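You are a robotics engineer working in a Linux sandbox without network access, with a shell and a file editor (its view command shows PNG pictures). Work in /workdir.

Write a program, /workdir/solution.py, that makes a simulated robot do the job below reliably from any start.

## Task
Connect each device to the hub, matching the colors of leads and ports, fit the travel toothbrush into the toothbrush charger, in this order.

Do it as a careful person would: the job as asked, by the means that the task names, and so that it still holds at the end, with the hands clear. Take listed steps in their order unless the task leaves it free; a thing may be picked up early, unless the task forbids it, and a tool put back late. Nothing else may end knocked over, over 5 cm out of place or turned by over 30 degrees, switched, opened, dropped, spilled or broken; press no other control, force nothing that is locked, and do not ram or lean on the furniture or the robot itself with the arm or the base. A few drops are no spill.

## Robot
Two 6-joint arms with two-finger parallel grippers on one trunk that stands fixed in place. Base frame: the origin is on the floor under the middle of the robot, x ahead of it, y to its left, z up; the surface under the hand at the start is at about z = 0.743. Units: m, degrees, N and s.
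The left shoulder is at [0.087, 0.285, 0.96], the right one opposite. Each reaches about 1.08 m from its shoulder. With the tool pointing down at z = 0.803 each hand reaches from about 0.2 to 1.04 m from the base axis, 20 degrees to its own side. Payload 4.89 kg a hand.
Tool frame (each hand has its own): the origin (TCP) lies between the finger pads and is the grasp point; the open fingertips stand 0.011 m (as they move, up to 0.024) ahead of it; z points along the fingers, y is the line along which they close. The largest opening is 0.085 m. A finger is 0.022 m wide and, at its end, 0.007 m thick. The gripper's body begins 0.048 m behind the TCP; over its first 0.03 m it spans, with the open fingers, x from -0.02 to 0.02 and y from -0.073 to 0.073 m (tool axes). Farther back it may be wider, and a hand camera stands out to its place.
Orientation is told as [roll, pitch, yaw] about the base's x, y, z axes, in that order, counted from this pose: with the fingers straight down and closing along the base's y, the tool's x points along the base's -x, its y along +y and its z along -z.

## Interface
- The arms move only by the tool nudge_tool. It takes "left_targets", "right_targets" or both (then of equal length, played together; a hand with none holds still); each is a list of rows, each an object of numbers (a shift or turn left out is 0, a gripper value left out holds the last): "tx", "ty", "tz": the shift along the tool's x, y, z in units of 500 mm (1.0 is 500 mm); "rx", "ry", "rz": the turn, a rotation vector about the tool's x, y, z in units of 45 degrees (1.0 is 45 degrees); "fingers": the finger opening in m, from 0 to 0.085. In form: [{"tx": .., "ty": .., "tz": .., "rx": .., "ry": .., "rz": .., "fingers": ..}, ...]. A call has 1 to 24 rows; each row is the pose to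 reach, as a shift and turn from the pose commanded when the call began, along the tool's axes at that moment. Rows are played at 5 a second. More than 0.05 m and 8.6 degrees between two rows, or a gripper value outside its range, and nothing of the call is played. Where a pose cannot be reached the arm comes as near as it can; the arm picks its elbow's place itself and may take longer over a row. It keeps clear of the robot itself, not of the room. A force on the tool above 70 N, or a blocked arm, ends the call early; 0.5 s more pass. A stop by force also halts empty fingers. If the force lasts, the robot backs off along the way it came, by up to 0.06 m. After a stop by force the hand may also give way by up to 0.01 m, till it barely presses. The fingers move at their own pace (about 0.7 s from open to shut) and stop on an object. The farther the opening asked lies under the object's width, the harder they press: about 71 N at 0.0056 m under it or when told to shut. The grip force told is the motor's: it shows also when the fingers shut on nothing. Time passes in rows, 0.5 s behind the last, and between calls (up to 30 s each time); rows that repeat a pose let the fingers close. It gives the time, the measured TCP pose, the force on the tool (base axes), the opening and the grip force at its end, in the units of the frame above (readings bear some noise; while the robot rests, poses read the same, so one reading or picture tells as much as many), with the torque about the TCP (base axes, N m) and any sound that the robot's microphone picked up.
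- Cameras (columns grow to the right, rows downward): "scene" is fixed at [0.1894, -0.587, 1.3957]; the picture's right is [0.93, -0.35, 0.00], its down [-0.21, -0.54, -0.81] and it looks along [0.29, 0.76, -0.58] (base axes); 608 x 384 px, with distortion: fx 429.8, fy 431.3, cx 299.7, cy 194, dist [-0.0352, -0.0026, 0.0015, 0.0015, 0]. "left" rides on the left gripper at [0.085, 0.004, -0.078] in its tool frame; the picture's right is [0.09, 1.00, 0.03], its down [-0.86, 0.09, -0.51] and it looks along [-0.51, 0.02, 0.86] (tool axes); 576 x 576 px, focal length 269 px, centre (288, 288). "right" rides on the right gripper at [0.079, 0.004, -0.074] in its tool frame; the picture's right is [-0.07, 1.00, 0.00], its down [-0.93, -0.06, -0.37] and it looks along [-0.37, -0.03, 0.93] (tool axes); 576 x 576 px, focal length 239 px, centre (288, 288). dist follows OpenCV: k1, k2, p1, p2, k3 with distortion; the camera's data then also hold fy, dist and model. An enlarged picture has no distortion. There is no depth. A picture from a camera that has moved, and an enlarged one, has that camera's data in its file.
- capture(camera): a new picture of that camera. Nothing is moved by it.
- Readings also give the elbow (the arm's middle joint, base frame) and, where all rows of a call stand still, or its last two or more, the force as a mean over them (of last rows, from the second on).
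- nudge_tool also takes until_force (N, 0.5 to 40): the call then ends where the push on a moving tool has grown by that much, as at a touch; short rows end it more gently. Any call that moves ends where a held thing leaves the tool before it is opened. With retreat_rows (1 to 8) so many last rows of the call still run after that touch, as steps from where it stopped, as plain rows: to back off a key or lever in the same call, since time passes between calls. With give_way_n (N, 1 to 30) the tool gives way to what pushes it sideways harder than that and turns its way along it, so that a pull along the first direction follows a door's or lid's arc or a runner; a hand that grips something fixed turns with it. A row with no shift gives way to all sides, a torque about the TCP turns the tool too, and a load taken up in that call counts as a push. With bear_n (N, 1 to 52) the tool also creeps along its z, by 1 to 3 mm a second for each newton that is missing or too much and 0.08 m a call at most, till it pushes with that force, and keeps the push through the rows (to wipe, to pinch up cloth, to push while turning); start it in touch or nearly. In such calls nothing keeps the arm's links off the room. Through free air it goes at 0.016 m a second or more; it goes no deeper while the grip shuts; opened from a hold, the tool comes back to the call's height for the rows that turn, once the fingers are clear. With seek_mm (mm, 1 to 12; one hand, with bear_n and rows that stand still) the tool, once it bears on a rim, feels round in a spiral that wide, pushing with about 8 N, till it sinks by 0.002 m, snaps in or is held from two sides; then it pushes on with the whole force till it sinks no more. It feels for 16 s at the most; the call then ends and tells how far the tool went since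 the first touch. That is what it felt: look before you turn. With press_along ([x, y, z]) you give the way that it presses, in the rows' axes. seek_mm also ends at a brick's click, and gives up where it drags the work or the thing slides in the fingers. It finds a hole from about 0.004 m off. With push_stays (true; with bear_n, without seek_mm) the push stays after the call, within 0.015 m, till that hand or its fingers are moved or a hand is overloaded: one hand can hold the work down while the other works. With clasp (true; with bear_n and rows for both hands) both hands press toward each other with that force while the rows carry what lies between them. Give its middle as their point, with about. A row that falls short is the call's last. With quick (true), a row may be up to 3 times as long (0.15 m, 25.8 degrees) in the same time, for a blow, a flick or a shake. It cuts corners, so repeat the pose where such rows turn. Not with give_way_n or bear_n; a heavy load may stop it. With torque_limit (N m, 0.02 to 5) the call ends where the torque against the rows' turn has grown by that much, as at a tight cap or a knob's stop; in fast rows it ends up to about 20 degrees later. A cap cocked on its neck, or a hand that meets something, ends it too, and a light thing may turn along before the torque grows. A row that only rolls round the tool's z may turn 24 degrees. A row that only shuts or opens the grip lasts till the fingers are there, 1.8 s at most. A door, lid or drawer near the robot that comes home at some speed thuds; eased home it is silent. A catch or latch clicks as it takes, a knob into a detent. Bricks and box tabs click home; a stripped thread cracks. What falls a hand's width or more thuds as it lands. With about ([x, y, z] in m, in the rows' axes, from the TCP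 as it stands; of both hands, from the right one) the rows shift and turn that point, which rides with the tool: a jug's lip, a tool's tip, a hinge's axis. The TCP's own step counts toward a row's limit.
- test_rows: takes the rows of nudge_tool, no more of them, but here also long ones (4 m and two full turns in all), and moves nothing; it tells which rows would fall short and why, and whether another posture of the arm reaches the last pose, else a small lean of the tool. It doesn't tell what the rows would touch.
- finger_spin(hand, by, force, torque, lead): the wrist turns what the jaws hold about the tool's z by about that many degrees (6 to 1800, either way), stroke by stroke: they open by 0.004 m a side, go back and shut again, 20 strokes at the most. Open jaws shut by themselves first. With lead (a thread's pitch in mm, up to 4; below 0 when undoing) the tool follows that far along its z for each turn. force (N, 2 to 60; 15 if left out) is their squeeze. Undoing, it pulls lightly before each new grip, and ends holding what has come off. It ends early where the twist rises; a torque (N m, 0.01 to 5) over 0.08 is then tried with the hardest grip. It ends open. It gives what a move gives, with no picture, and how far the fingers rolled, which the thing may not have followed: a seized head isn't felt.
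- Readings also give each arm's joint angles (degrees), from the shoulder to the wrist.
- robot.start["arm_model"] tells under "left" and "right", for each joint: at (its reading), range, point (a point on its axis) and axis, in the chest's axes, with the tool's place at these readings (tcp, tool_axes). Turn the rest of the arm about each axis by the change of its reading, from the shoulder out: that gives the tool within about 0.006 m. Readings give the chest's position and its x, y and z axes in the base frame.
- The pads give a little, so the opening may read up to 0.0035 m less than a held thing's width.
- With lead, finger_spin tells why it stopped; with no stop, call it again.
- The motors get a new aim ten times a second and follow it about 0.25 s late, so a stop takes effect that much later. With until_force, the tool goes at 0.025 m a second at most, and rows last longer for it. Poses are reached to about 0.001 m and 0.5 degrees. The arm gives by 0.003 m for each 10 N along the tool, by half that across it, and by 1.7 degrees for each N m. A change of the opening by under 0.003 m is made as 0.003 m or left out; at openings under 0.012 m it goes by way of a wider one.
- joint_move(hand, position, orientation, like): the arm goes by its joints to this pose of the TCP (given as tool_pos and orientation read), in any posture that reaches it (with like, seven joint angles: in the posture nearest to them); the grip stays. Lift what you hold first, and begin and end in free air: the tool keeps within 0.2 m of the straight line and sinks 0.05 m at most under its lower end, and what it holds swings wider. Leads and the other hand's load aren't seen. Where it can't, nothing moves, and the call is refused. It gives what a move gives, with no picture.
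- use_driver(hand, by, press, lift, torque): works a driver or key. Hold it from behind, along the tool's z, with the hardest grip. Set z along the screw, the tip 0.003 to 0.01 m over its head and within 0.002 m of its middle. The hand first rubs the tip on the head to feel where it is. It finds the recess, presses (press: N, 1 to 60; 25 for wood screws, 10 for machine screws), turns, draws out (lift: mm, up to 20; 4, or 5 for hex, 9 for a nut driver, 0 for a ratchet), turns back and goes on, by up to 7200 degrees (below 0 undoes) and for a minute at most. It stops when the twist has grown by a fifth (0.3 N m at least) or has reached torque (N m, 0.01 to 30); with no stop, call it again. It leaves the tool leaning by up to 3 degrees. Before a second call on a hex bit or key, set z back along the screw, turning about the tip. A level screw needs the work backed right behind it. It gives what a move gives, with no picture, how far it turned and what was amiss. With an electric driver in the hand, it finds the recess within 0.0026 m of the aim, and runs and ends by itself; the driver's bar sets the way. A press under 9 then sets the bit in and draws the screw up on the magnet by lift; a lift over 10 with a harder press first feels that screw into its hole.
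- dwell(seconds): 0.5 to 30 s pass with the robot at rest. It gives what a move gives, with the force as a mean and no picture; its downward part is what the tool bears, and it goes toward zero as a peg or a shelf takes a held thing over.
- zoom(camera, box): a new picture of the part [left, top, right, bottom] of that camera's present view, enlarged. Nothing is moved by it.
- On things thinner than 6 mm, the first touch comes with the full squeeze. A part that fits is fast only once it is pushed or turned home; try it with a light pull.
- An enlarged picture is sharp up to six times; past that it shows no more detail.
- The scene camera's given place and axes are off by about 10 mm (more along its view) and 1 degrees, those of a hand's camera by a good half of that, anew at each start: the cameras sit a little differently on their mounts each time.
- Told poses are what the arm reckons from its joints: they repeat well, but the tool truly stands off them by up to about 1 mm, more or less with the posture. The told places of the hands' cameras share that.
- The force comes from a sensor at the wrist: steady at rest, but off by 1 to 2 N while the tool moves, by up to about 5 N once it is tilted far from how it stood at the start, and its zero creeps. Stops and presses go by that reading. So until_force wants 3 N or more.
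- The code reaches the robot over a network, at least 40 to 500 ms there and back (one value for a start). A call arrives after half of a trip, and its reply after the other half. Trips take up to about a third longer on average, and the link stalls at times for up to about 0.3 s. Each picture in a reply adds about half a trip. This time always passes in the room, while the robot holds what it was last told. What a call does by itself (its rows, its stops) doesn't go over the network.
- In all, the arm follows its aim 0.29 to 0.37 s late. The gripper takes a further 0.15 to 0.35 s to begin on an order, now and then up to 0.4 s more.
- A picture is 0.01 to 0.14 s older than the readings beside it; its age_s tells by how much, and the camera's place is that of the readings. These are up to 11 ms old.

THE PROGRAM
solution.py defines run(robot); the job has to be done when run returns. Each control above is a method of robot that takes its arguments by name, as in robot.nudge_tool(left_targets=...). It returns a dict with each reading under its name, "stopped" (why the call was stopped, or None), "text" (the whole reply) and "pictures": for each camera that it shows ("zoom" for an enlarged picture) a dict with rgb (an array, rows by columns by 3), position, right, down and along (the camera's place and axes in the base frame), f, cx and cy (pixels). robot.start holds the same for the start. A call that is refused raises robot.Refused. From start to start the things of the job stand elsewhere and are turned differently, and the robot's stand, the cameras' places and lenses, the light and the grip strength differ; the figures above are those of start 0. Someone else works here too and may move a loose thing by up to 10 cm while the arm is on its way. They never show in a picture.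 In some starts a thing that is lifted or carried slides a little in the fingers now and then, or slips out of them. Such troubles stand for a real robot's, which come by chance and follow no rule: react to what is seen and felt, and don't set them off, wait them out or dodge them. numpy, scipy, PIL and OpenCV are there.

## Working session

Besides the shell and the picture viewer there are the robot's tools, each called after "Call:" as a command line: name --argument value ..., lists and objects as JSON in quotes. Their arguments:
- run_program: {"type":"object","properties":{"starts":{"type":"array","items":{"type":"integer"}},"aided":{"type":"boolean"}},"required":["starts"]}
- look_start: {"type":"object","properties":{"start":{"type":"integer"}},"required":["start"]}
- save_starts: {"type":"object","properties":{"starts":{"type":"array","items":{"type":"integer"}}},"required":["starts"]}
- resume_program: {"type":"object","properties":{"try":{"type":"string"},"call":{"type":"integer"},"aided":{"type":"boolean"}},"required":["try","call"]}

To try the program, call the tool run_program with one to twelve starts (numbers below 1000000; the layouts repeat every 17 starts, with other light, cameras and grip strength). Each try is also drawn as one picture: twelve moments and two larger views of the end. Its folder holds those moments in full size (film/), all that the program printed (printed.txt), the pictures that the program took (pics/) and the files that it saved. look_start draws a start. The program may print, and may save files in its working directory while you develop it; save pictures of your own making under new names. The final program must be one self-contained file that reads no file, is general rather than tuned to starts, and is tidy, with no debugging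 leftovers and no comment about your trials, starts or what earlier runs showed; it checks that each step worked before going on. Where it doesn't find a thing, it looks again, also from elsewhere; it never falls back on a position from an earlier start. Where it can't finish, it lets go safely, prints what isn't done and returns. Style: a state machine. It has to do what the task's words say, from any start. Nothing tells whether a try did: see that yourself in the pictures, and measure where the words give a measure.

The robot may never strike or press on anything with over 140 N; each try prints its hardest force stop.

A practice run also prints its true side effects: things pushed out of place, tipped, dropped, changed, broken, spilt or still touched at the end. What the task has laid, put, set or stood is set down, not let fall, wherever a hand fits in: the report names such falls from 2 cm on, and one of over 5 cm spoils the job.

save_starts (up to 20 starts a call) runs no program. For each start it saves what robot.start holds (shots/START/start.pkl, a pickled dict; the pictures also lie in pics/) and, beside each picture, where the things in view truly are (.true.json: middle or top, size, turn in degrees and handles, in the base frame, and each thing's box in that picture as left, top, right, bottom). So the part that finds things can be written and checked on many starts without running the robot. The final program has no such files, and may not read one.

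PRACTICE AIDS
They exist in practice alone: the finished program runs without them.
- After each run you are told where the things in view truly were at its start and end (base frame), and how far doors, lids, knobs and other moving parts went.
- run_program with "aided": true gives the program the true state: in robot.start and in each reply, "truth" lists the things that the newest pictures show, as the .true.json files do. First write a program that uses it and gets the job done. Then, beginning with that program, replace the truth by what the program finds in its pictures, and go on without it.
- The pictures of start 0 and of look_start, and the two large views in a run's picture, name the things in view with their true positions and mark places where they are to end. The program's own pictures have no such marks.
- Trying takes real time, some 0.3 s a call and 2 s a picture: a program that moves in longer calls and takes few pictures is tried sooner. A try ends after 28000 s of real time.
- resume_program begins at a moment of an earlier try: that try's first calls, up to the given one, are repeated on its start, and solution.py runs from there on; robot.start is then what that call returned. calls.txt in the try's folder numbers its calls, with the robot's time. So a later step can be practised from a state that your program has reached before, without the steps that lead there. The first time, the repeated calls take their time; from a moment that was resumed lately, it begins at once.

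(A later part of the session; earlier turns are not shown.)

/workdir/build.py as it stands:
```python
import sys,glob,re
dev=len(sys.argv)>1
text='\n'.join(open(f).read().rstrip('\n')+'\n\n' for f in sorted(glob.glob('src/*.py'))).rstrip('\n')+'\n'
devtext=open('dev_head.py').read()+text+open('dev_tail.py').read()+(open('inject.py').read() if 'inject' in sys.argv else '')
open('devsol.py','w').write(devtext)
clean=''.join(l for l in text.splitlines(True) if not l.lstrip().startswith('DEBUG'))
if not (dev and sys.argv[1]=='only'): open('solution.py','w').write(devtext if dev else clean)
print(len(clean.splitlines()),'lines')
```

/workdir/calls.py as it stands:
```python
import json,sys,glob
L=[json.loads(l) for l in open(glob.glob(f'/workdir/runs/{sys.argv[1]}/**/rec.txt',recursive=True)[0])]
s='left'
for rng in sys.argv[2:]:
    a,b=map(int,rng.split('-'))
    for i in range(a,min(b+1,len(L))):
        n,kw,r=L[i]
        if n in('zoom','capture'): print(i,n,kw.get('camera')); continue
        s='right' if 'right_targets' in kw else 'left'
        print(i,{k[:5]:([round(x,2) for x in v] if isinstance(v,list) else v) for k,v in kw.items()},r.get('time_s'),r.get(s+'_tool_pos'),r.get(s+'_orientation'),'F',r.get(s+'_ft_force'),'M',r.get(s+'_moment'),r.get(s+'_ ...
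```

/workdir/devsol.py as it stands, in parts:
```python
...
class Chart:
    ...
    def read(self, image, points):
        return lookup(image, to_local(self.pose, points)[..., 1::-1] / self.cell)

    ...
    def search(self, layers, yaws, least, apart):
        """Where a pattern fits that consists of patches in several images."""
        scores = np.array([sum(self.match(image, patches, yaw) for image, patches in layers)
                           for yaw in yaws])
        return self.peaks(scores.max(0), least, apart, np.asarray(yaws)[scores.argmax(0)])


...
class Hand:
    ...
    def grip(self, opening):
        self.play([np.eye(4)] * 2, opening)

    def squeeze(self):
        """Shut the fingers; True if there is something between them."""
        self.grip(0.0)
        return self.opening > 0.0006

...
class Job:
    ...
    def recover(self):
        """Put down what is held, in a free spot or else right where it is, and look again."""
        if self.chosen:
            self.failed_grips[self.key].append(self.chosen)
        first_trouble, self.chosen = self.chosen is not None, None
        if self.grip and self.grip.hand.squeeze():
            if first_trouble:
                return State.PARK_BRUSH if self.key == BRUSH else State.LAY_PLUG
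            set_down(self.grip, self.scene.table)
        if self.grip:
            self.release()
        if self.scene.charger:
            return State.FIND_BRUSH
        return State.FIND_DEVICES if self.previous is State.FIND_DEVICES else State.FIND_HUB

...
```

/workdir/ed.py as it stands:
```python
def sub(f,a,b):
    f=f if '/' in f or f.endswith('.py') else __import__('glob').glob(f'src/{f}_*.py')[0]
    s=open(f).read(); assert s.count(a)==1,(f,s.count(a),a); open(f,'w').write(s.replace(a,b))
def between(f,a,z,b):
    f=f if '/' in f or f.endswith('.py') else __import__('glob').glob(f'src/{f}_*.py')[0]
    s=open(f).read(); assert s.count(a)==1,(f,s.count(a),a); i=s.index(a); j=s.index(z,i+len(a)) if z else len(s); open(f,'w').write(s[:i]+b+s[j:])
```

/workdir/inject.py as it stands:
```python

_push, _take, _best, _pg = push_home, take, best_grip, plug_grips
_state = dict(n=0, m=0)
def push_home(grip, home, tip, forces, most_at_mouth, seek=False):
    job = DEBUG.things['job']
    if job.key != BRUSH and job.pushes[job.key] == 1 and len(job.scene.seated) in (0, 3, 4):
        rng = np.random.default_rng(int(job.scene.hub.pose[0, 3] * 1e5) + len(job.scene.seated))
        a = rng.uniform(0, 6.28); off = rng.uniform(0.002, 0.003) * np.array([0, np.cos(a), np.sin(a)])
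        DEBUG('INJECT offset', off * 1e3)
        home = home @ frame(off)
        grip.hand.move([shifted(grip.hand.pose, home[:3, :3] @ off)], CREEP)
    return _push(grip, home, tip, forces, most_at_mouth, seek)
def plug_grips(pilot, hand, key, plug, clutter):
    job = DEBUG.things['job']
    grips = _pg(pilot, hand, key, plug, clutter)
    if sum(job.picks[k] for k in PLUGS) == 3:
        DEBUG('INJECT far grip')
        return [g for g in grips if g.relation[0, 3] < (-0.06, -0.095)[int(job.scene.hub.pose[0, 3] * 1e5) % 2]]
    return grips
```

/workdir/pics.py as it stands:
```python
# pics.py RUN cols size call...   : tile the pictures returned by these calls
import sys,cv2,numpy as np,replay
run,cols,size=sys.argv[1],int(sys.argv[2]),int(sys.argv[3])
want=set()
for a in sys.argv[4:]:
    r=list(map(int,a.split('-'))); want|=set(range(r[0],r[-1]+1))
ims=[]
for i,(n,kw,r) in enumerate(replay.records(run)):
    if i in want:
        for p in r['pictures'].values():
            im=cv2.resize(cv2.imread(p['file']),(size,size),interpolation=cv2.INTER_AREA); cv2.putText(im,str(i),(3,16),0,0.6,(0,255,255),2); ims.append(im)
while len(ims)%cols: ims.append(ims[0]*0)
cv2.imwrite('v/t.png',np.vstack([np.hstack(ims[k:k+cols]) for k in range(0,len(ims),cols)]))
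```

```bash
cd /workdir && for s in 204 209; do echo --- $s; grep -E "INJECT|pushed|>> .*(felt|sank|sink|snap|seek|spiral|touch)|SETBACK|\] port" runs/021_start$s/log.txt | awk '/INJECT/{on=1} on{print} /\] port/{on=0}' | sed -E 's/ [0-9]+s\]/]/; s/ +/ /g; s/, /,/g; s/home ERR.*//' | cut -c1-170 | head -48; done
```

```text
--- 204
[129] INJECT offset [0.0,1.13,1.81]
[132] pushed [-6.66,0.18,-0.13] [-20.0,0.4,2.3]
[133] pushed [-6.66,-0.07,-0.16] [-27.5,1.4,3.3]
[134] pushed [-6.54,-0.03,-0.42] [-2.5,1.5,0.4]
[137] INJECT offset [0.0,1.13,1.81]
[140] >> heard: snap
[140] pushed [2.0,-0.99,-2.11] [-14.3,-1.5,-2.9]
[141] pushed [2.11,-1.02,-2.05] [-24.8,0.2,0.3]
[142] pushed [2.06,-0.97,-2.29] [0.3,-2.8,-5.8]
[146] port (blue flat) [0.3,0.5,-0.1] ylr [-0.2,-0.4,-0.1] 0.9128 
[188] INJECT far grip
[188] INJECT far grip
[225] pushed [-3.88,-0.39,0.74] [-18.2,-0.6,4.7]
[226] >> heard: snap
[226] pushed [0.2138,-0.3194,1.0883] [-27.3,-0.4,3.8]
[227] pushed [0.193,-0.3069,1.1336] [-33.2,-0.9,2.8]
[228] pushed [0.3733,-0.297,0.7521] [-0.3,0.7,2.4]
[232] port (orange round) [-0.0,-0.0,0.1] ylr [0.1,-0.1,-0.2] 0.945 
[255] INJECT offset [0.0,1.02,-2.13]
[258] pushed [-8.3,0.46,-0.14] [-20.1,-1.4,5.1]
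[259] pushed [-8.33,0.38,0.04] [-25.2,0.4,5.2]
[260] pushed [-8.31,0.34,-0.52] [-0.3,-0.6,-0.3]
[263] INJECT offset [0.0,1.02,-2.13]
[266] >> the left tool went since the first touch: [0.0067,-0.0004,0.0037]
[266] >> stopped in row 7 (left hand): it sank and bears again,or is held from two sides; the commanded pose is now the measured one
[266] pushed [-3.13,-1.4,4.08] [-1.8,-1.0,-1.2]
[267] pushed [-3.09,-1.34,4.28] [-19.8,1.1,6.4]
[268] pushed [-3.04,-1.29,4.38] [-26.2,-2.3,5.4]
[269] pushed [-2.88,-1.33,4.49] [-34.2,0.9,5.3]
[270] pushed [-2.83,-1.38,4.6] [-43.7,-0.8,5.1]
[271] pushed [-2.56,-1.41,4.51] [-51.9,-2.9,4.9]
[272] pushed [-2.56,-1.41,4.51] [-51.4,-3.2,2.9]
[273] pushed [-2.38,-1.36,3.97] [-0.9,-0.1,2.8]
[277] port (green round) [-3.0,0.4,0.1] ylr [-0.1,0.1,-0.5] 0.9532 
[306] INJECT offset [0.0,1.02,-2.13]
[309] pushed [-8.08,-0.09,0.15] [-18.9,-2.5,2.0]
[310] >> heard: snap
[310] pushed [0.35,-0.55,2.06] [-19.6,-4.4,6.0]
[311] pushed [0.37,-0.52,2.23] [-34.5,-4.0,5.0]
[312] pushed [0.5,-0.5,1.74] [0.6,-1.1,3.3]
[316] port (blue round) [0.2,-0.0,-0.0] ylr [-0.4,0.2,0.5] 0.9491 
--- 209
[150] INJECT far grip
[150] INJECT far grip
[181] INJECT offset [0.0,1.67,-2.32]
[184] pushed [-9.27,-1.16,-0.63] [-19.3,2.7,0.6]
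[185] pushed [-9.22,-1.31,-0.57] [-24.7,6.4,2.7]
[186] pushed [-9.33,0.03,-0.35] [-1.4,1.1,-0.8]
[189] INJECT offset [0.0,1.67,-2.32]
[192] >> the left tool went since the first touch: [0.0047,-0.0006,0.0056]
[192] pushed [-5.04,-1.05,4.13] [-12.8,12.5,3.9]
[193] pushed [-5.03,-0.93,4.19] [-17.7,8.5,2.7]
[194] pushed [-3.74,-1.09,4.7] [-25.0,7.7,2.6]
[195] pushed [-3.63,-1.06,4.82] [-33.6,8.1,3.4]
[196] pushed [-3.7,-1.34,4.64] [-44.0,8.9,4.7]
[197] pushed [-3.56,-1.37,4.83] [-52.0,10.9,4.0]
[198] pushed [-3.23,-1.14,5.12] [-52.3,8.4,2.2]
[199] pushed [-3.45,-1.41,4.03] [-0.9,8.9,1.5]
[202] INJECT offset [0.0,1.67,-2.32]
[205] >> the left tool went since the first touch: [0.0055,-0.0016,0.0057]
[205] >> stopped in row 7 (left hand): it sank and bears again,or is held from two sides; the commanded pose is now the measured one
[205] pushed [-5.0,-0.77,5.39] [-1.1,0.8,-0.7]
[206] pushed [-4.93,-0.84,5.66] [-22.1,6.6,5.5]
[207] pushed [-4.71,-1.12,5.51] [-25.1,6.0,4.3]
[208] pushed [-4.58,-1.18,5.82] [-35.0,6.9,3.4]
[209] pushed [-4.45,-1.05,5.86] [-41.1,7.7,4.2]
[210] pushed [-4.28,-1.01,6.09] [-50.3,7.9,4.1]
[211] pushed [-4.2,-0.99,6.25] [-51.9,9.1,2.6]
[212] pushed [-4.18,-1.05,5.22] [0.0,1.0,1.7]
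[216] port (blue flat) [-4.4,-0.1,-0.0] ylr [1.5,-1.3,-0.1] 0.9384 
[246] INJECT offset [0.0,1.67,-2.32]
[249] pushed [-8.91,-0.55,-0.83] [-21.3,5.8,1.5]
[250] pushed [-8.91,-0.51,-0.72] [-25.2,5.9,3.0]
[251] pushed [-8.88,-0.44,-0.41] [-2.8,2.4,-0.6]
[254] INJECT offset [0.0,1.67,-2.32]
[257] >> the left tool went since the first touch: [0.0051,-0.0021,0.0063]
[257] >> stopped in row 7 (left hand): it sank and bears again,or is held from two sides; the commanded pose is now the measured one
[257] pushed [-5.25,-1.62,4.87] [-0.1,1.1,-0.4]
[258] pushed [-5.11,-1.6,5.17] [-16.7,5.5,3.7]
[259] pushed [-3.73,-1.65,4.98] [-25.8,5.0,3.8]
[260] pushed [-3.67,-1.62,5.06] [-32.4,7.0,5.0]
[261] pushed [-3.54,-1.59,5.27] [-42.5,7.5,5.4]
[262] pushed [-3.24,-1.84,5.58] [-51.8,11.0,5.4]
[263] pushed [-2.79,-1.75,5.57] [-50.6,5.8,1.3]
[264] pushed [-2.67,-1.67,4.43] [-0.4,1.2,1.5]
[268] port (orange flat) [-2.8,-0.4,0.0] ylr [1.9,-0.8,-0.1] 0.9516 
[387] INJECT offset [0.0,1.23,2.42]
[390] pushed [-6.3,-0.32,-0.62] [-19.2,3.2,1.0]
[391] pushed [-5.33,-0.63,-0.59] [-25.5,4.6,1.7]
[392] >> heard: snap
```

```bash
cd /workdir && ./lg 021_start209 143 166 'survey|miss' ; echo; grep -B8 -A3 "did not close" runs/021_start205/log.txt | cut -c1-170; echo; grep -B9 -A14 "SEAT_BRUSH the" runs/021_start202/log.txt | cut -c1-150; grep -h across runs/021*/log.txt | grep -v "(0, 0)" | head
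```

```text
[150] inspect (orange round) r <[553.2,-157.7,749.2] [-5.6,-0.3,-0.1] sc 0.972 sup 0.94> ERR [-0.8,-0.7,1.2] 0
[150] INJECT far grip
[150] INJECT far grip
[150] grip left [-115.8,-17.0,19.7] [5.5,25.0,-0.0] open 0.02464 run 0 direct False cost 22 gap 0.06936
[153] hover [0.1,0.4,-0.2] [-0.1,0.1,-0.1] 0.9848
[155] == LAY_PLUG (orange round)
[155] carry route (0) gap 0.06286
[157]    >> stopped in row 14 (left hand): force
[165] == PICK_PLUG (blue flat)

[181 446s] ranks {(orange flat): 1.568, (orange round): 1.917, (green flat): 2.048, (green round): 0.6852, (blue round): 0.6852}
[181 446s] == PICK_PLUG (blue round)
[188 464s] inspect (blue round) r <[502.4, 38.5, 741.2] ylr [89.8, 1.3, 6.2] sc 0.992 sup 0.79> ERR [0.4, -0.5, 1.2] 1 tilt 90
[188 464s] INJECT far grip
[188 464s] INJECT far grip
[188 464s] grip right [-116.7, 8.1, 23.1] ylr [-2.0, 23.7, -0.1] open 0.0249 run 0 direct False cost 22 gap 0.02294
[191 484s] hover [-0.3, -1.2, -0.9] ylr [-0.2, -0.5, -1.2] 0.9715
[193 489s] closed 0.0004 for 0.004 force [0.9, 1.2, -0.8] [-0.3, 0.2, 0.3] ylr [-0.2, 0.0, 0.1]
[194 491s] !! SETBACK PICK_PLUG the fingers did not close on the thing alone
[194 491s] == RECOVER 
[194 491s] == FIND_BRUSH 
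[194 491s]    brush guess <[602.4, -317.1, 804.2] ylr [1.5, -0.1, -0.1] sc 0.994 sup 0.79>

[365 1022s] port (blue round) [-0.4, -0.1, 0.1] ylr [-0.1, 0.0, 0.2] 0.9338 home ERR [1.3, -0.3, -0.3] -0 tilt 90
[365 1022s]    brush miss [-71.95, -464.42, -49.66]
[365 1022s] == PICK_BRUSH 
[365 1022s] grip right [-8.7, 0.0, 6.8] ylr [0.0, 52.0, 0.0] open 0.05665 run 0 direct True cost 0 gap 0.01354
[368 1039s] hover [-0.7, -0.4, 0.5] ylr [-0.1, -0.2, -0.1] 0.9676
[370 1047s] == SEAT_BRUSH 
[370 1047s] carry route (1) gap 0.01365
[371 1057s]    >> heard: thud
[371 1057s]    >> stopped in row 18 (right hand): the held thing left the tool; the commanded pose is now the measured one
[372 1058s] !! SETBACK SEAT_BRUSH the thing was held up on its way
[372 1058s] == RECOVER 
[373 1059s] == PARK_BRUSH 
[373 1059s] carry route (0) gap 0.06566
[374 1068s]    >> stopped in row 14 (right hand): the force on the tool changed by as much as was asked; the commanded pose now lies on the row's line
[375 1069s] !! SETBACK PARK_BRUSH the thing was held up on its way
[375 1069s] == RECOVER 
[377 1072s]    >> stopped in row 4 (right hand): the force on the tool changed by as much as was asked; the commanded pose now lies on the row's line,
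[379 1080s] == FIND_BRUSH 
[379 1080s]    brush guess <[562.1, -260.6, 916.7] ylr [-1.6, 0.0, -0.0] sc 0.995 sup 0.77>
[385 1092s]    brush <[562.1, -260.6, 916.7] ylr [-1.6, 0.0, -0.0] sc 0.995 sup 0.00>
[385 1092s]    leaning brush <[562.1, -260.6, 916.7] ylr [-1.6, 0.0, -0.0] sc 0.995 sup 0.00>
[387 1096s]    brush guess <[550.0, -263.5, 817.7] ylr [0.0, 0.8, -0.1] sc 0.986 sup 0.71>
[393 1110s]    brush <[550.3, -263.2, 816.7] ylr [0.0, 0.4, 0.0] sc 0.995 sup 0.71>
[393 1110s] brush ERR [0.2, -0.2, -1.9] -1 tilt 0
[99 206s] across (0 0)
[132 307s] across (0 0)
[185 487s] across (0 0)
[218 587s] across (0 0)
[269 747s] across (0 0)
[305 880s] across (0 0)
[127 286s] across (0 0)
[166 396s] across (0 0)
[221 593s] across (0 0)
[253 689s] across (0 0)
```

```bash
cd /workdir && python3 calls.py 021_start202 369-379 | cut -c1-215; grep -B7 "no clear way" runs/021_start209/log.txt | cut -c1-170; python3 pics.py 021_start202 4 320 380-389
```

```text
369 {'right': 20, 'until': 5.0} 1044.6 [0.6087, -0.2834, 0.8236] [0.0, -51.9, -1.6] F [1.1, -0.1, 1.5] M [0.03, 0.22, -0.05] 0.0571 
370 {'right': 2} 1046.8 [0.6086, -0.2834, 0.8237] [0.0, -52.0, -1.6] F [1.2, -0.2, 2.1] M [0.02, 0.26, -0.05] 0.0283 
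371 {'right': 20, 'until': 5.0} 1056.6 [0.5738, -0.2377, 0.9235] [-0.1, -52.0, -1.5] F [1.2, -0.5, 1.6] M [0.01, 0.12, -0.03] 0.012 heard: thud | stopped in row 18 (right hand): the held thing left the tool; the com
372 {'right': 2} 1058.0 [0.5738, -0.2377, 0.9235] [0.0, -51.9, -1.6] F [1.1, -0.3, 1.0] M [0.04, 0.16, -0.02] 0.012 
373 {'right': 2} 1059.3 [0.5738, -0.2377, 0.9235] [0.0, -51.9, -1.6] F [1.3, -0.1, 1.0] M [0.02, 0.16, -0.04] 0.012 
374 {'right': 18, 'until': 5.0} 1067.8 [0.5537, -0.2608, 0.9236] [-0.1, -52.0, -1.6] F [1.7, 0.2, 2.3] M [-0.04, 0.17, -0.09] 0.012 stopped in row 14 (right hand): the force on the tool changed by as much as was ask
375 {'right': 2} 1069.2 [0.5536, -0.2608, 0.9236] [0.0, -52.0, -1.6] F [1.3, 0.6, 1.4] M [-0.08, 0.2, -0.13] 0.012 
376 {'right': 2} 1070.5 [0.5536, -0.2608, 0.9236] [0.0, -51.9, -1.6] F [1.1, 0.3, 1.3] M [-0.04, 0.21, -0.09] 0.012 
377 {'right': 22, 'until': 3.5} 1072.0 [0.5535, -0.2608, 0.9236] [0.0, -52.0, -1.6] F [1.4, 0.2, 1.4] M [-0.03, 0.2, -0.1] 0.012 stopped in row 4 (right hand): the force on the tool changed by as much as was asked; 
378 {'right': 2} 1074.1 [0.5535, -0.2607, 0.9237] [0.0, -52.0, -1.4] F [1.1, 0.8, 1.1] M [-0.06, 0.19, -0.16] 0.0564 
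379 {'right': 13, 'until': 8.0} 1080.5 [0.4979, -0.2598, 1.0065] [0.0, -52.0, -1.4] F [1.8, -0.2, 1.0] M [0.03, 0.21, -0.06] 0.0564 
[85 133s] ranks {(orange flat): 3.001, (orange round): 1.233, (green flat): 2.948, (green round): 3.999, (blue flat): 1.74, (blue round): 1.991}
[85 133s] == PICK_PLUG (orange round)
[93 158s] inspect (orange round) r <[697.6, -269.1, 749.4] ylr [9.5, -0.2, 0.2] sc 0.975 sup 0.84> ERR [-0.4, -1.1, 1.4] -0 tilt 90
[93 158s] grip left [-24.1, -0.0, 21.5] ylr [0.0, 25.0, -0.0] open 0.01867 run 0 direct False cost 10 gap 0.002583
[97 185s] hover [-0.3, 0.4, 0.0] ylr [-0.2, 0.4, -0.2] 0.9763
[99 189s] == LAY_PLUG (orange round)
[99 189s] carry route (37) gap -0.003142
[99 189s] !! SETBACK LAY_PLUG there is no clear way to carry the thing
[99 189s] == RECOVER 
[100 192s] == LAY_PLUG (orange round)
[100 192s] carry route (37) gap -0.003142
[100 192s] !! SETBACK LAY_PLUG there is no clear way to carry the thing
```

View /workdir/v/t.png

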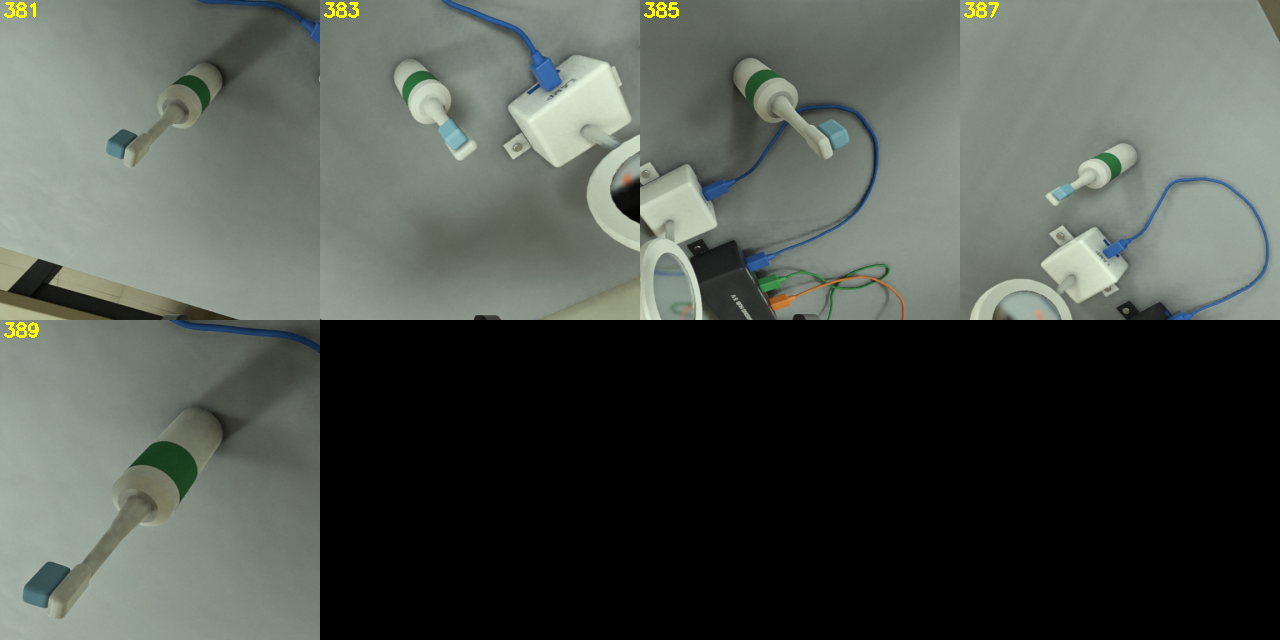

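```bash
cd /workdir && python3 - <<'E'
import json,glob,collections
C=collections.Counter()
for f in sorted(glob.glob('runs/0[12]*/rec.txt')):
    prev=None
    for i,l in enumerate(open(f)):
        n,kw,r=json.loads(l)
        for s in('left','right'):
            if s+'_targets' in kw:
                w=r[s+'_grip_width']
                if w<0.007 and (prev is None or prev>=0.007): C[w]+=1
                prev=w
print(sorted(C.items()))
E
python3 pics.py 021_start205 3 320 186-191
```

```text
[(0.0, 58), (0.0004, 1), (0.0009, 1), (0.0012, 3), (0.0017, 2), (0.0019, 1), (0.002, 2), (0.0024, 2), (0.0025, 1), (0.0051, 1)]
```

View /workdir/v/t.png

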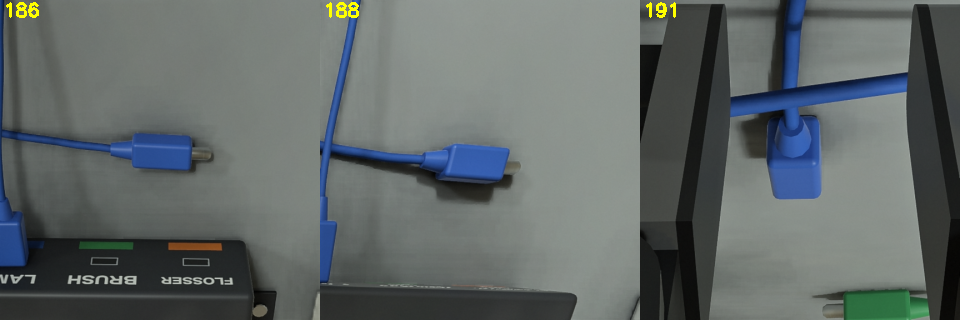

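```bash
cd /workdir && python3 - <<'E'
from ed import *
sub('3','return self.opening > 0.0006','return self.opening > 0.0002')
sub('9','            if first_trouble:\n','            if first_trouble and self.grip.fits:\n')
E
cat > t18.py <<'E'
import json,glob,re,numpy as np
for f in sorted(glob.glob('runs/01[3-9]*/log.txt')+glob.glob('runs/02*/log.txt')):
    L=[json.loads(l) for l in open(f.replace('log.txt','rec.txt'))]
    lines=open(f).read().splitlines()
    m=[re.search(r'hub <\[([^\]]*)\] ylr \[([^,]*)',l) for l in lines]; m=[x for x in m if x]
    if not m: continue
    o=np.array(eval(m[0][1]))/1e3; a=np.radians(float(m[0][2])); R=np.array([[np.cos(a),np.sin(a)],[-np.sin(a),np.cos(a)]])
    loc=lambda p:(R@(np.array(p[:2])-o[:2])).round(2)
    st='';out=[]
    for k,l in enumerate(lines):
        if '== ' in l: st=l
        if 'BRUSH' in st and ('INJECT drop' in l or 'left the tool' in l and 'INJECT' not in ''.join(lines[k-3:k+2])):
            n=int(l[1:].split()[0]); s='right' if 'right_targets' in L[n][1] else 'left'; p=L[n][2][s+'_tool_pos']
            j=next((j for j in range(k,len(lines)) if '] brush ERR' in lines[j] or '] brush None' in lines[j]),None)
            q=None
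            if j:
                q=next(re.search(r'brush <\[([^\]]*)\]',x) for x in lines[j::-1] if 'brush <' in x); q=np.array(eval(q[1]))/1e3
            out.append(('i' if 'INJECT' in l else 'REAL')+f'{loc(p)}h{p[2]-o[2]+0.01:.2f}>'+(f'{loc(q)}z{q[2]-o[2]+0.01:.2f}' if j else '?'))
    if out: print(f[5:-8],re.sub(' +',' ',' ; '.join(out)))
E
python3 t18.py
```

```text
013_start4 REAL[-0.03 -0.33]h0.17>[-0.02 -0.33]z0.07 ; REAL[-0.03 -0.33]h0.17>[-0.02 -0.33]z0.07
014_start10 REAL[ 0.1 -0.19]h0.21>[ 0.2 -0.16]z0.01 ; REAL[ 0.1 -0.19]h0.21>[ 0.2 -0.16]z0.01
015_start23 REAL[ 0.14 -0.29]h0.15>[ 0.14 -0.28]z0.06 ; REAL[0.04 0.12]h0.20>[0.01 0.1 ]z0.01
016_start10 i[-0.07 -0.17]h0.17>[-0.14 -0.24]z0.01 ; i[-0.07 -0.19]h0.22>[-0.14 -0.24]z0.01
016_start18 i[-0.07 -0.17]h0.22>[ 0.05 -0.12]z0.01 ; i[-0.07 -0.05]h0.24>[ 0. -0.11]z0.01
016_start23 i[-0.07 -0.29]h0.17>[-0.1 -0.27]z0.01 ; i[-0.11 -0.26]h0.08>[-0.1 -0.26]z0.01
016_start25 i[-0.06 0.17]h0.17>[-0.21 0.21]z0.02
016_start28 i[0.02 0.13]h0.17>[-0.05 -0.3 ]z0.07 ; i[-0.06 -0.3 ]h0.13>[-0.05 -0.3 ]z0.07
016_start29 i[-0.07 -0.35]h0.18>[ 0.05 -0.39]z0.01 ; i[ 0.06 -0.39]h0.07>[ 0.06 -0.39]z0.01
016_start31 i[-0.07 -0.24]h0.22>[ 0.05 -0.26]z0.01 ; i[ 0.06 -0.26]h0.31>[ 0.24 -0.32]z0.01 ; REAL[ 0.23 -0.44]h0.08>[ 0.18 -0.58]z0.01
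016_start32 i[-0.07 0.1 ]h0.18>[-0.09 -0.04]z0.02 ; i[-0.07 0.03]h0.23>[-0.09 -0.04]z0.02
019_start25 i[-0.07 -0.18]h0.17>[-0.15 -0.05]z0.02 ; i[0.03 0.17]h0.18>[-0.11 0.18]z0.07
019_start31 i[-0.03 0.17]h0.22>[-0.14 0.1 ]z0.02 ; i[-0.12 0.1 ]h0.17>[-0.12 0.1 ]z0.02
019_start36 i[-0.07 -0. ]h0.18>[-0.12 -0.03]z0.07 ; i[-0.04 0.08]h0.18>[-0.13 0.15]z0.02
019_start37 i[-0.07 -0.24]h0.17>[-0.08 -0.28]z0.01 ; i[-0. 0.08]h0.17>[-0.05 0.12]z0.01
019_start38 i[-0.07 -0.2 ]h0.17>[-0.09 -0.21]z0.07 ; i[-0.07 -0.2 ]h0.22>[-0.09 -0.21]z0.07
019_start40 i[-0.07 0.1 ]h0.17>[-0.08 0.26]z0.01 ; i[-0.07 0.11]h0.22>[-0.08 0.26]z0.01
019_start42 i[ 0. -0.26]h0.17>[ 0.01 -0.28]z0.03 ; i[ 0. -0.26]h0.22>[ 0.01 -0.28]z0.03
019_start43 i[-0.07 0.18]h0.17>[-0.17 0.21]z0.01 ; i[0. 0.18]h0.18>[-0.11 0.19]z0.01
021_start202 REAL[-0.07 -0.25]h0.18>[-0.09 -0.27]z0.07
```

```bash
cd /workdir && python3 build.py dev; cp devsol.py runs/devsol_022.py; awk 'length>100 && !/DEBUG/' src/*.py
```

```text
2236 lines
```

Call:
run_program --starts '[212,213,214,215,216,217,218,219,220,221,222,223]' --aided true

```text
start 212: the program ran to its end; ended at 1905 s after 729 calls; force stops 0; side effects: none; picture: runs/022_start212/film.png
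truly, at the start (base frame, m): green lead middle [0.446, 0.148, 0.743]; green flat plug middle [0.571, 0.222, 0.746], turned -106.0 degrees; green round plug middle [0.547, 0.029, 0.746], turned -105.0 degrees; orange lead middle [0.316, -0.275, 0.736]; orange flat plug middle [0.354, -0.125, 0.746], turned -86.0 degrees; orange round plug middle [0.467, -0.414, 0.746], turned -118.0 degrees; blue lead middle [0.465, 0.037, 0.742]; blue flat plug middle [0.579, 0.125, 0.746], turned -106.0 degrees; blue round plug middle [0.562, -0.106, 0.746], turned -111.0 degrees; travel toothbrush middle [0.537, -0.35, 0.825], turned -104.0 degrees; toothbrush charger top [0.691, 0.102, 0.786], turned -95.0 degrees
truly, at the end (base frame, m): green lead middle [0.556, -0.023, 0.753]; green flat plug middle [0.631, -0.068, 0.764], turned -95.0 degrees; green round plug middle [0.644, 0.106, 0.765], turned -95.0 degrees; orange lead middle [0.437, 0.21, 0.733]; orange flat plug middle [0.321, 0.201, 0.599], turned 19.0 degrees; orange round plug middle [0.655, 0.236, 0.765], turned -95.0 degrees; blue lead middle [0.528, -0.096, 0.748]; blue flat plug middle [0.635, 0.0, 0.748], turned -65.0 degrees; blue round plug middle [0.613, -0.252, 0.765], turned -96.0 degrees; travel toothbrush middle [0.627, -0.398, 0.825], turned -104.0 degrees; toothbrush charger top [0.691, 0.102, 0.786], turned -95.0 degrees
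PICK_PLUG: the green flat plug is not where it was seen
CARRY_PLUG: the thing was held up on its way
LAY_PLUG: the thing was held up on its way
RECOVER: the left hand was stopped in row 11 (left hand): the force on the tool changed by as much as was asked; the commanded pose now lies on the row's line, as far along as the tool got
LAY_PLUG: there is no clear way to carry the thing
LAY_PLUG: there is no clear way to carry the thing
LAY_PLUG: there is no clear way to carry the thing
LAY_PLUG: there is no clear way to carry the thing
LAY_PLUG: there is no clear way to carry the thing
LAY_PLUG: there is no clear way to carry the thing
LAY_PLUG: there is no clear way to carry the thing
LAY_PLUG: there is no clear way to carry the thing
LAY_PLUG: there is no clear way to carry the thing
LAY_PLUG: there is no clear way to carry the thing
LAY_PLUG: there is no clear way to carry the thing
LAY_PLUG: there is no clear way to carry the thing
LAY_PLUG: there is no clear way to carry the thing
LAY_PLUG: there is no clear way to carry the thing
LAY_PLUG: there is no clear way to carry the thing
LAY_PLUG: there is no clear way to carry the thing
LAY_PLUG: there is no clear way to carry the thing
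LAY_PLUG: there is no clear way to carry the thing
CHOOSE: no loose plug can be found and taken
PICK_PLUG: the orange flat plug is not where it was seen
PICK_PLUG: the orange flat plug is not where it was seen
PICK_PLUG: the orange flat plug is not where it was seen
PICK_PLUG: the orange flat plug is not where it was seen
PICK_PLUG: the orange flat plug is not where it was seen
PICK_PLUG: the orange flat plug is not where it was seen
PICK_PLUG: the orange flat plug is not where it was seen
PICK_PLUG: the orange flat plug is not where it was seen
PICK_PLUG: the orange flat plug is not where it was seen
Not done: the orange flat plug is not in its port.
Not done: the blue flat plug is not in its port.
Not done: the toothbrush is not in its charger.

start 213: the program ran to its end; ended at 952 s after 324 calls; force stops 0; side effects: none; picture: runs/022_start213/film.png
truly, at the start (base frame, m): green lead middle [0.457, 0.155, 0.736]; green flat plug middle [0.521, 0.268, 0.74], turned -65.0 degrees; green round plug middle [0.608, 0.145, 0.74], turned -62.0 degrees; orange lead middle [0.301, -0.156, 0.732]; orange flat plug middle [0.428, -0.023, 0.74], turned -55.0 degrees; orange round plug middle [0.39, -0.249, 0.74], turned -74.0 degrees; blue lead middle [0.385, -0.05, 0.736]; blue flat plug middle [0.52, 0.04, 0.74], turned -88.0 degrees; blue round plug middle [0.463, -0.08, 0.74], turned -48.0 degrees; travel toothbrush middle [0.725, -0.361, 0.818], turned -94.0 degrees; toothbrush charger top [0.677, 0.09, 0.78], turned -95.0 degrees
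truly, at the end (base frame, m): green lead middle [0.513, -0.007, 0.759]; green flat plug middle [0.612, -0.079, 0.76], turned -96.0 degrees; green round plug middle [0.63, 0.095, 0.759], turned -95.0 degrees; orange lead middle [0.528, 0.122, 0.753]; orange flat plug middle [0.616, -0.03, 0.76], turned -96.0 degrees; orange round plug middle [0.642, 0.224, 0.759], turned -96.0 degrees; blue lead middle [0.485, -0.18, 0.743]; blue flat plug middle [0.607, -0.128, 0.759], turned -96.0 degrees; blue round plug middle [0.595, -0.263, 0.759], turned -95.0 degrees; travel toothbrush middle [0.677, 0.091, 0.865], turned -154.0 degrees; toothbrush charger top [0.677, 0.09, 0.78], turned -95.0 degrees

start 214: the program ran to its end; ended at 946 s after 339 calls; force stops 0; side effects: none; picture: runs/022_start214/film.png
truly, at the start (base frame, m): green lead middle [0.409, 0.144, 0.74]; green flat plug middle [0.483, 0.272, 0.744], turned -91.0 degrees; green round plug middle [0.549, 0.084, 0.744], turned -57.0 degrees; orange lead middle [0.454, -0.31, 0.74]; orange flat plug middle [0.556, -0.21, 0.744], turned -77.0 degrees; orange round plug middle [0.583, -0.346, 0.744], turned -69.0 degrees; blue lead middle [0.431, -0.107, 0.74]; blue flat plug middle [0.511, -0.022, 0.744], turned -83.0 degrees; blue round plug middle [0.573, -0.1, 0.744], turned -61.0 degrees; travel toothbrush middle [0.572, -0.272, 0.824], turned -98.0 degrees; toothbrush charger top [0.668, 0.131, 0.785], turned -94.0 degrees
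truly, at the end (base frame, m): green lead middle [0.522, 0.013, 0.748]; green flat plug middle [0.602, -0.039, 0.765], turned -95.0 degrees; green round plug middle [0.619, 0.134, 0.763], turned -93.0 degrees; orange lead middle [0.508, 0.153, 0.756]; orange flat plug middle [0.606, 0.014, 0.765], turned -94.0 degrees; orange round plug middle [0.628, 0.265, 0.763], turned -94.0 degrees; blue lead middle [0.475, -0.153, 0.748]; blue flat plug middle [0.598, -0.093, 0.766], turned -94.0 degrees; blue round plug middle [0.593, -0.224, 0.763], turned -94.0 degrees; travel toothbrush middle [0.669, 0.132, 0.871], turned -73.0 degrees; toothbrush charger top [0.668, 0.131, 0.785], turned -94.0 degrees

start 215: the program ran to its end; ended at 927 s after 353 calls; force stops 0; side effects: none; picture: runs/022_start215/film.png
truly, at the start (base frame, m): green lead middle [0.372, 0.309, 0.737]; green flat plug middle [0.509, 0.386, 0.741], turned -91.0 degrees; green round plug middle [0.463, 0.2, 0.741], turned -126.0 degrees; orange lead middle [0.317, -0.131, 0.737]; orange flat plug middle [0.451, -0.02, 0.741], turned -110.0 degrees; orange round plug middle [0.392, -0.252, 0.741], turned -64.0 degrees; blue lead middle [0.392, -0.006, 0.737]; blue flat plug middle [0.522, 0.113, 0.741], turned -59.0 degrees; blue round plug middle [0.486, -0.098, 0.741], turned -82.0 degrees; travel toothbrush middle [0.521, -0.324, 0.82], turned -94.0 degrees; toothbrush charger top [0.648, 0.145, 0.781], turned -94.0 degrees
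truly, at the end (base frame, m): green lead middle [0.504, 0.033, 0.746]; green flat plug middle [0.583, -0.026, 0.761], turned -95.0 degrees; green round plug middle [0.599, 0.149, 0.76], turned -94.0 degrees; orange lead middle [0.493, 0.17, 0.753]; orange flat plug middle [0.587, 0.026, 0.761], turned 86.0 degrees; orange round plug middle [0.609, 0.278, 0.76], turned -94.0 degrees; blue lead middle [0.462, -0.119, 0.744]; blue flat plug middle [0.579, -0.077, 0.761], turned -95.0 degrees; blue round plug middle [0.572, -0.21, 0.76], turned -94.0 degrees; travel toothbrush middle [0.649, 0.145, 0.867], turned -94.0 degrees; toothbrush charger top [0.648, 0.145, 0.781], turned -94.0 degrees

start 216: the program ran to its end; ended at 1432 s after 463 calls; force stops 0; side effects: none; picture: runs/022_start216/film.png
truly, at the start (base frame, m): green lead middle [0.411, 0.215, 0.752]; green flat plug middle [0.409, 0.375, 0.755], turned -28.0 degrees; green round plug middle [0.591, 0.184, 0.755], turned -80.0 degrees; orange lead middle [0.577, -0.145, 0.751]; orange flat plug middle [0.641, 0.021, 0.755], turned -46.0 degrees; orange round plug middle [0.714, -0.221, 0.755], turned -79.0 degrees; blue lead middle [0.4, 0.239, 0.751]; blue flat plug middle [0.551, 0.315, 0.755], turned -114.0 degrees; blue round plug middle [0.443, 0.074, 0.755], turned -108.0 degrees; travel toothbrush middle [0.644, -0.069, 0.839], turned -66.0 degrees; toothbrush charger top [0.671, 0.348, 0.798], turned -86.0 degrees
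truly, at the end (base frame, m): green lead middle [0.552, 0.208, 0.761]; green flat plug middle [0.636, 0.17, 0.774], turned -86.0 degrees; green round plug middle [0.62, 0.344, 0.775], turned -85.0 degrees; orange lead middle [0.513, 0.335, 0.767]; orange flat plug middle [0.633, 0.219, 0.774], turned -86.0 degrees; orange round plug middle [0.61, 0.474, 0.775], turned -85.0 degrees; blue lead middle [0.525, 0.059, 0.758]; blue flat plug middle [0.64, 0.122, 0.774], turned -87.0 degrees; blue round plug middle [0.648, -0.014, 0.776], turned -86.0 degrees; travel toothbrush middle [0.672, 0.348, 0.889], turned -63.0 degrees; toothbrush charger top [0.671, 0.348, 0.798], turned -86.0 degrees
CHECK_PORTS: the orange round plug has come out of its port

start 217: the program ran to its end; ended at 1028 s after 354 calls; force stops 0; side effects: none; picture: runs/022_start217/film.png
truly, at the start (base frame, m): green lead middle [0.571, 0.291, 0.753]; green flat plug middle [0.712, 0.36, 0.756], turned -115.0 degrees; green round plug middle [0.628, 0.123, 0.757], turned -122.0 degrees; orange lead middle [0.529, -0.047, 0.752]; orange flat plug middle [0.654, 0.035, 0.756], turned -140.0 degrees; orange round plug middle [0.597, -0.207, 0.757], turned -107.0 degrees; blue lead middle [0.556, 0.104, 0.753]; blue flat plug middle [0.708, 0.149, 0.756], turned -116.0 degrees; blue round plug middle [0.627, -0.022, 0.757], turned -116.0 degrees; travel toothbrush middle [0.883, -0.256, 0.843], turned -68.0 degrees; toothbrush charger top [0.785, 0.217, 0.801], turned -86.0 degrees
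truly, at the end (base frame, m): green lead middle [0.643, 0.135, 0.761]; green flat plug middle [0.746, 0.039, 0.776], turned -87.0 degrees; green round plug middle [0.732, 0.214, 0.777], turned -86.0 degrees; orange lead middle [0.66, 0.166, 0.767]; orange flat plug middle [0.743, 0.09, 0.776], turned -87.0 degrees; orange round plug middle [0.724, 0.343, 0.777], turned -86.0 degrees; blue lead middle [0.647, -0.042, 0.764]; blue flat plug middle [0.75, -0.011, 0.776], turned -87.0 degrees; blue round plug middle [0.757, -0.145, 0.777], turned -86.0 degrees; travel toothbrush middle [0.785, 0.218, 0.894], turned -98.0 degrees; toothbrush charger top [0.785, 0.217, 0.801], turned -86.0 degrees
CARRY_PLUG: the thing was held up on its way

start 218: the program ran to its end; ended at 1030 s after 371 calls; force stops 0; side effects: none; picture: runs/022_start218/film.png
truly, at the start (base frame, m): green lead middle [0.268, 0.275, 0.744]; green flat plug middle [0.31, 0.419, 0.748], turned -56.0 degrees; green round plug middle [0.417, 0.262, 0.748], turned -56.0 degrees; orange lead middle [0.369, -0.234, 0.744]; orange flat plug middle [0.447, -0.087, 0.748], turned -34.0 degrees; orange round plug middle [0.498, -0.287, 0.748], turned -70.0 degrees; blue lead middle [0.397, 0.19, 0.745]; blue flat plug middle [0.53, 0.201, 0.748], turned -153.0 degrees; blue round plug middle [0.4, 0.009, 0.748], turned -147.0 degrees; travel toothbrush middle [0.46, -0.208, 0.824], turned -91.0 degrees; toothbrush charger top [0.572, 0.274, 0.787], turned -84.0 degrees
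truly, at the end (base frame, m): green lead middle [0.461, 0.224, 0.758]; green flat plug middle [0.543, 0.094, 0.767], turned -85.0 degrees; green round plug middle [0.526, 0.268, 0.767], turned -84.0 degrees; orange lead middle [0.43, 0.25, 0.771]; orange flat plug middle [0.537, 0.143, 0.767], turned -84.0 degrees; orange round plug middle [0.512, 0.398, 0.767], turned -83.0 degrees; blue lead middle [0.439, -0.034, 0.751]; blue flat plug middle [0.548, 0.046, 0.767], turned -85.0 degrees; blue round plug middle [0.564, -0.089, 0.766], turned -84.0 degrees; travel toothbrush middle [0.572, 0.274, 0.87], turned -46.0 degrees; toothbrush charger top [0.572, 0.274, 0.787], turned -84.0 degrees

start 219: the program ran to its end; ended at 1095 s after 370 calls; force stops 0; side effects: none; picture: runs/022_start219/film.png
truly, at the start (base frame, m): green lead middle [0.487, 0.166, 0.749]; green flat plug middle [0.579, 0.249, 0.753], turned -75.0 degrees; green round plug middle [0.633, 0.102, 0.753], turned -83.0 degrees; orange lead middle [0.327, -0.197, 0.744]; orange flat plug middle [0.425, -0.132, 0.753], turned -125.0 degrees; orange round plug middle [0.452, -0.312, 0.753], turned -110.0 degrees; blue lead middle [0.459, 0.008, 0.75]; blue flat plug middle [0.524, 0.16, 0.753], turned -25.0 degrees; blue round plug middle [0.584, -0.026, 0.753], turned -86.0 degrees; travel toothbrush middle [0.617, -0.283, 0.835], turned -67.0 degrees; toothbrush charger top [0.689, 0.182, 0.795], turned -91.0 degrees
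truly, at the end (base frame, m): green lead middle [0.546, 0.091, 0.757]; green flat plug middle [0.633, 0.008, 0.774], turned -93.0 degrees; green round plug middle [0.639, 0.183, 0.773], turned -90.0 degrees; orange lead middle [0.53, 0.195, 0.765]; orange flat plug middle [0.634, 0.06, 0.773], turned -92.0 degrees; orange round plug middle [0.642, 0.313, 0.773], turned -92.0 degrees; blue lead middle [0.517, -0.117, 0.756]; blue flat plug middle [0.632, -0.044, 0.774], turned -91.0 degrees; blue round plug middle [0.63, -0.177, 0.773], turned -92.0 degrees; travel toothbrush middle [0.689, 0.182, 0.883], turned -67.0 degrees; toothbrush charger top [0.689, 0.182, 0.795], turned -91.0 degrees
PUSH_PLUG: the blue flat plug does not sit right in its port

start 220: the program ran to its end; ended at 902 s after 346 calls; force stops 0; side effects: none; picture: runs/022_start220/film.png
truly, at the start (base frame, m): green lead middle [0.344, 0.272, 0.733]; green flat plug middle [0.487, 0.329, 0.738], turned -101.0 degrees; green round plug middle [0.413, 0.133, 0.738], turned -123.0 degrees; orange lead middle [0.319, -0.323, 0.733]; orange flat plug middle [0.412, -0.281, 0.738], turned -136.0 degrees; orange round plug middle [0.443, -0.44, 0.738], turned -110.0 degrees; blue lead middle [0.299, -0.02, 0.733]; blue flat plug middle [0.414, 0.092, 0.738], turned -70.0 degrees; blue round plug middle [0.42, -0.083, 0.738], turned -83.0 degrees; travel toothbrush middle [0.589, -0.395, 0.821], turned -91.0 degrees; toothbrush charger top [0.556, 0.117, 0.78], turned -92.0 degrees
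truly, at the end (base frame, m): green lead middle [0.425, -0.011, 0.741]; green flat plug middle [0.498, -0.056, 0.758], turned -93.0 degrees; green round plug middle [0.505, 0.119, 0.758], turned -92.0 degrees; orange lead middle [0.398, 0.109, 0.745]; orange flat plug middle [0.5, -0.005, 0.758], turned 88.0 degrees; orange round plug middle [0.51, 0.249, 0.758], turned -92.0 degrees; blue lead middle [0.42, -0.102, 0.75]; blue flat plug middle [0.497, -0.107, 0.758], turned -92.0 degrees; blue round plug middle [0.492, -0.24, 0.758], turned -93.0 degrees; travel toothbrush middle [0.555, 0.117, 0.87], turned -91.0 degrees; toothbrush charger top [0.556, 0.117, 0.78], turned -92.0 degrees

start 221: the program ran to its end; ended at 981 s after 352 calls; force stops 0; side effects: none; picture: runs/022_start221/film.png
truly, at the start (base frame, m): green lead middle [0.365, 0.258, 0.746]; green flat plug middle [0.373, 0.449, 0.749], turned -27.0 degrees; green round plug middle [0.493, 0.233, 0.749], turned -33.0 degrees; orange lead middle [0.485, -0.159, 0.746]; orange flat plug middle [0.604, -0.067, 0.749], turned -68.0 degrees; orange round plug middle [0.599, -0.235, 0.749], turned -92.0 degrees; blue lead middle [0.469, 0.196, 0.746]; blue flat plug middle [0.578, 0.286, 0.749], turned -92.0 degrees; blue round plug middle [0.591, 0.108, 0.749], turned -116.0 degrees; travel toothbrush middle [0.618, -0.187, 0.825], turned -69.0 degrees; toothbrush charger top [0.641, 0.259, 0.788], turned -86.0 degrees
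truly, at the end (base frame, m): green lead middle [0.532, 0.123, 0.758]; green flat plug middle [0.606, 0.082, 0.768], turned -87.0 degrees; green round plug middle [0.595, 0.256, 0.768], turned -86.0 degrees; orange lead middle [0.53, 0.214, 0.764]; orange flat plug middle [0.602, 0.129, 0.767], turned -90.0 degrees; orange round plug middle [0.586, 0.386, 0.767], turned -86.0 degrees; blue lead middle [0.539, -0.013, 0.757]; blue flat plug middle [0.608, 0.035, 0.768], turned -86.0 degrees; blue round plug middle [0.617, -0.102, 0.768], turned -88.0 degrees; travel toothbrush middle [0.641, 0.26, 0.87], turned -50.0 degrees; toothbrush charger top [0.641, 0.259, 0.788], turned -86.0 degrees

start 222: the program ran to its end; ended at 1021 s after 352 calls; force stops 0; side effects: none; picture: runs/022_start222/film.png
truly, at the start (base frame, m): green lead middle [0.328, 0.255, 0.735]; green flat plug middle [0.397, 0.356, 0.739], turned -65.0 degrees; green round plug middle [0.477, 0.23, 0.74], turned -87.0 degrees; orange lead middle [0.295, -0.272, 0.735]; orange flat plug middle [0.352, -0.129, 0.739], turned -43.0 degrees; orange round plug middle [0.442, -0.354, 0.74], turned -68.0 degrees; blue lead middle [0.36, -0.003, 0.735]; blue flat plug middle [0.287, 0.157, 0.739], turned -14.0 degrees; blue round plug middle [0.503, 0.043, 0.74], turned -11.0 degrees; travel toothbrush middle [0.562, -0.226, 0.821], turned -62.0 degrees; toothbrush charger top [0.583, 0.187, 0.782], turned -89.0 degrees
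truly, at the end (base frame, m): green lead middle [0.474, 0.05, 0.743]; green flat plug middle [0.541, 0.011, 0.757], turned -89.0 degrees; green round plug middle [0.533, 0.186, 0.759], turned -88.0 degrees; orange lead middle [0.441, 0.211, 0.75]; orange flat plug middle [0.54, 0.058, 0.757], turned -89.0 degrees; orange round plug middle [0.53, 0.316, 0.759], turned -88.0 degrees; blue lead middle [0.474, -0.166, 0.751]; blue flat plug middle [0.542, -0.035, 0.757], turned -88.0 degrees; blue round plug middle [0.542, -0.174, 0.76], turned -89.0 degrees; travel toothbrush middle [0.583, 0.187, 0.87], turned -107.0 degrees; toothbrush charger top [0.583, 0.187, 0.782], turned -89.0 degrees

start 223: the program ran to its end; ended at 961 s after 376 calls; force stops 0; side effects: none; picture: runs/022_start223/film.png
truly, at the start (base frame, m): green lead middle [0.478, 0.274, 0.751]; green flat plug middle [0.641, 0.334, 0.754], turned -99.0 degrees; green round plug middle [0.533, 0.177, 0.755], turned -79.0 degrees; orange lead middle [0.463, -0.22, 0.751]; orange flat plug middle [0.562, -0.129, 0.754], turned -96.0 degrees; orange round plug middle [0.581, -0.281, 0.755], turned -64.0 degrees; blue lead middle [0.505, 0.109, 0.751]; blue flat plug middle [0.602, 0.223, 0.754], turned -80.0 degrees; blue round plug middle [0.637, 0.036, 0.755], turned -80.0 degrees; travel toothbrush middle [0.714, -0.3, 0.838], turned -74.0 degrees; toothbrush charger top [0.745, 0.2, 0.798], turned -88.0 degrees
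truly, at the end (base frame, m): green lead middle [0.593, 0.082, 0.772]; green flat plug middle [0.706, 0.023, 0.772], turned -88.0 degrees; green round plug middle [0.695, 0.198, 0.775], turned -87.0 degrees; orange lead middle [0.59, 0.201, 0.766]; orange flat plug middle [0.705, 0.07, 0.772], turned -89.0 degrees; orange round plug middle [0.689, 0.328, 0.775], turned -87.0 degrees; blue lead middle [0.592, -0.088, 0.757]; blue flat plug middle [0.709, -0.023, 0.772], turned -88.0 degrees; blue round plug middle [0.71, -0.162, 0.775], turned -88.0 degrees; travel toothbrush middle [0.747, 0.199, 0.888], turned -74.0 degrees; toothbrush charger top [0.745, 0.2, 0.798], turned -88.0 degrees
PUSH_PLUG: the green flat plug does not sit right in its port
```

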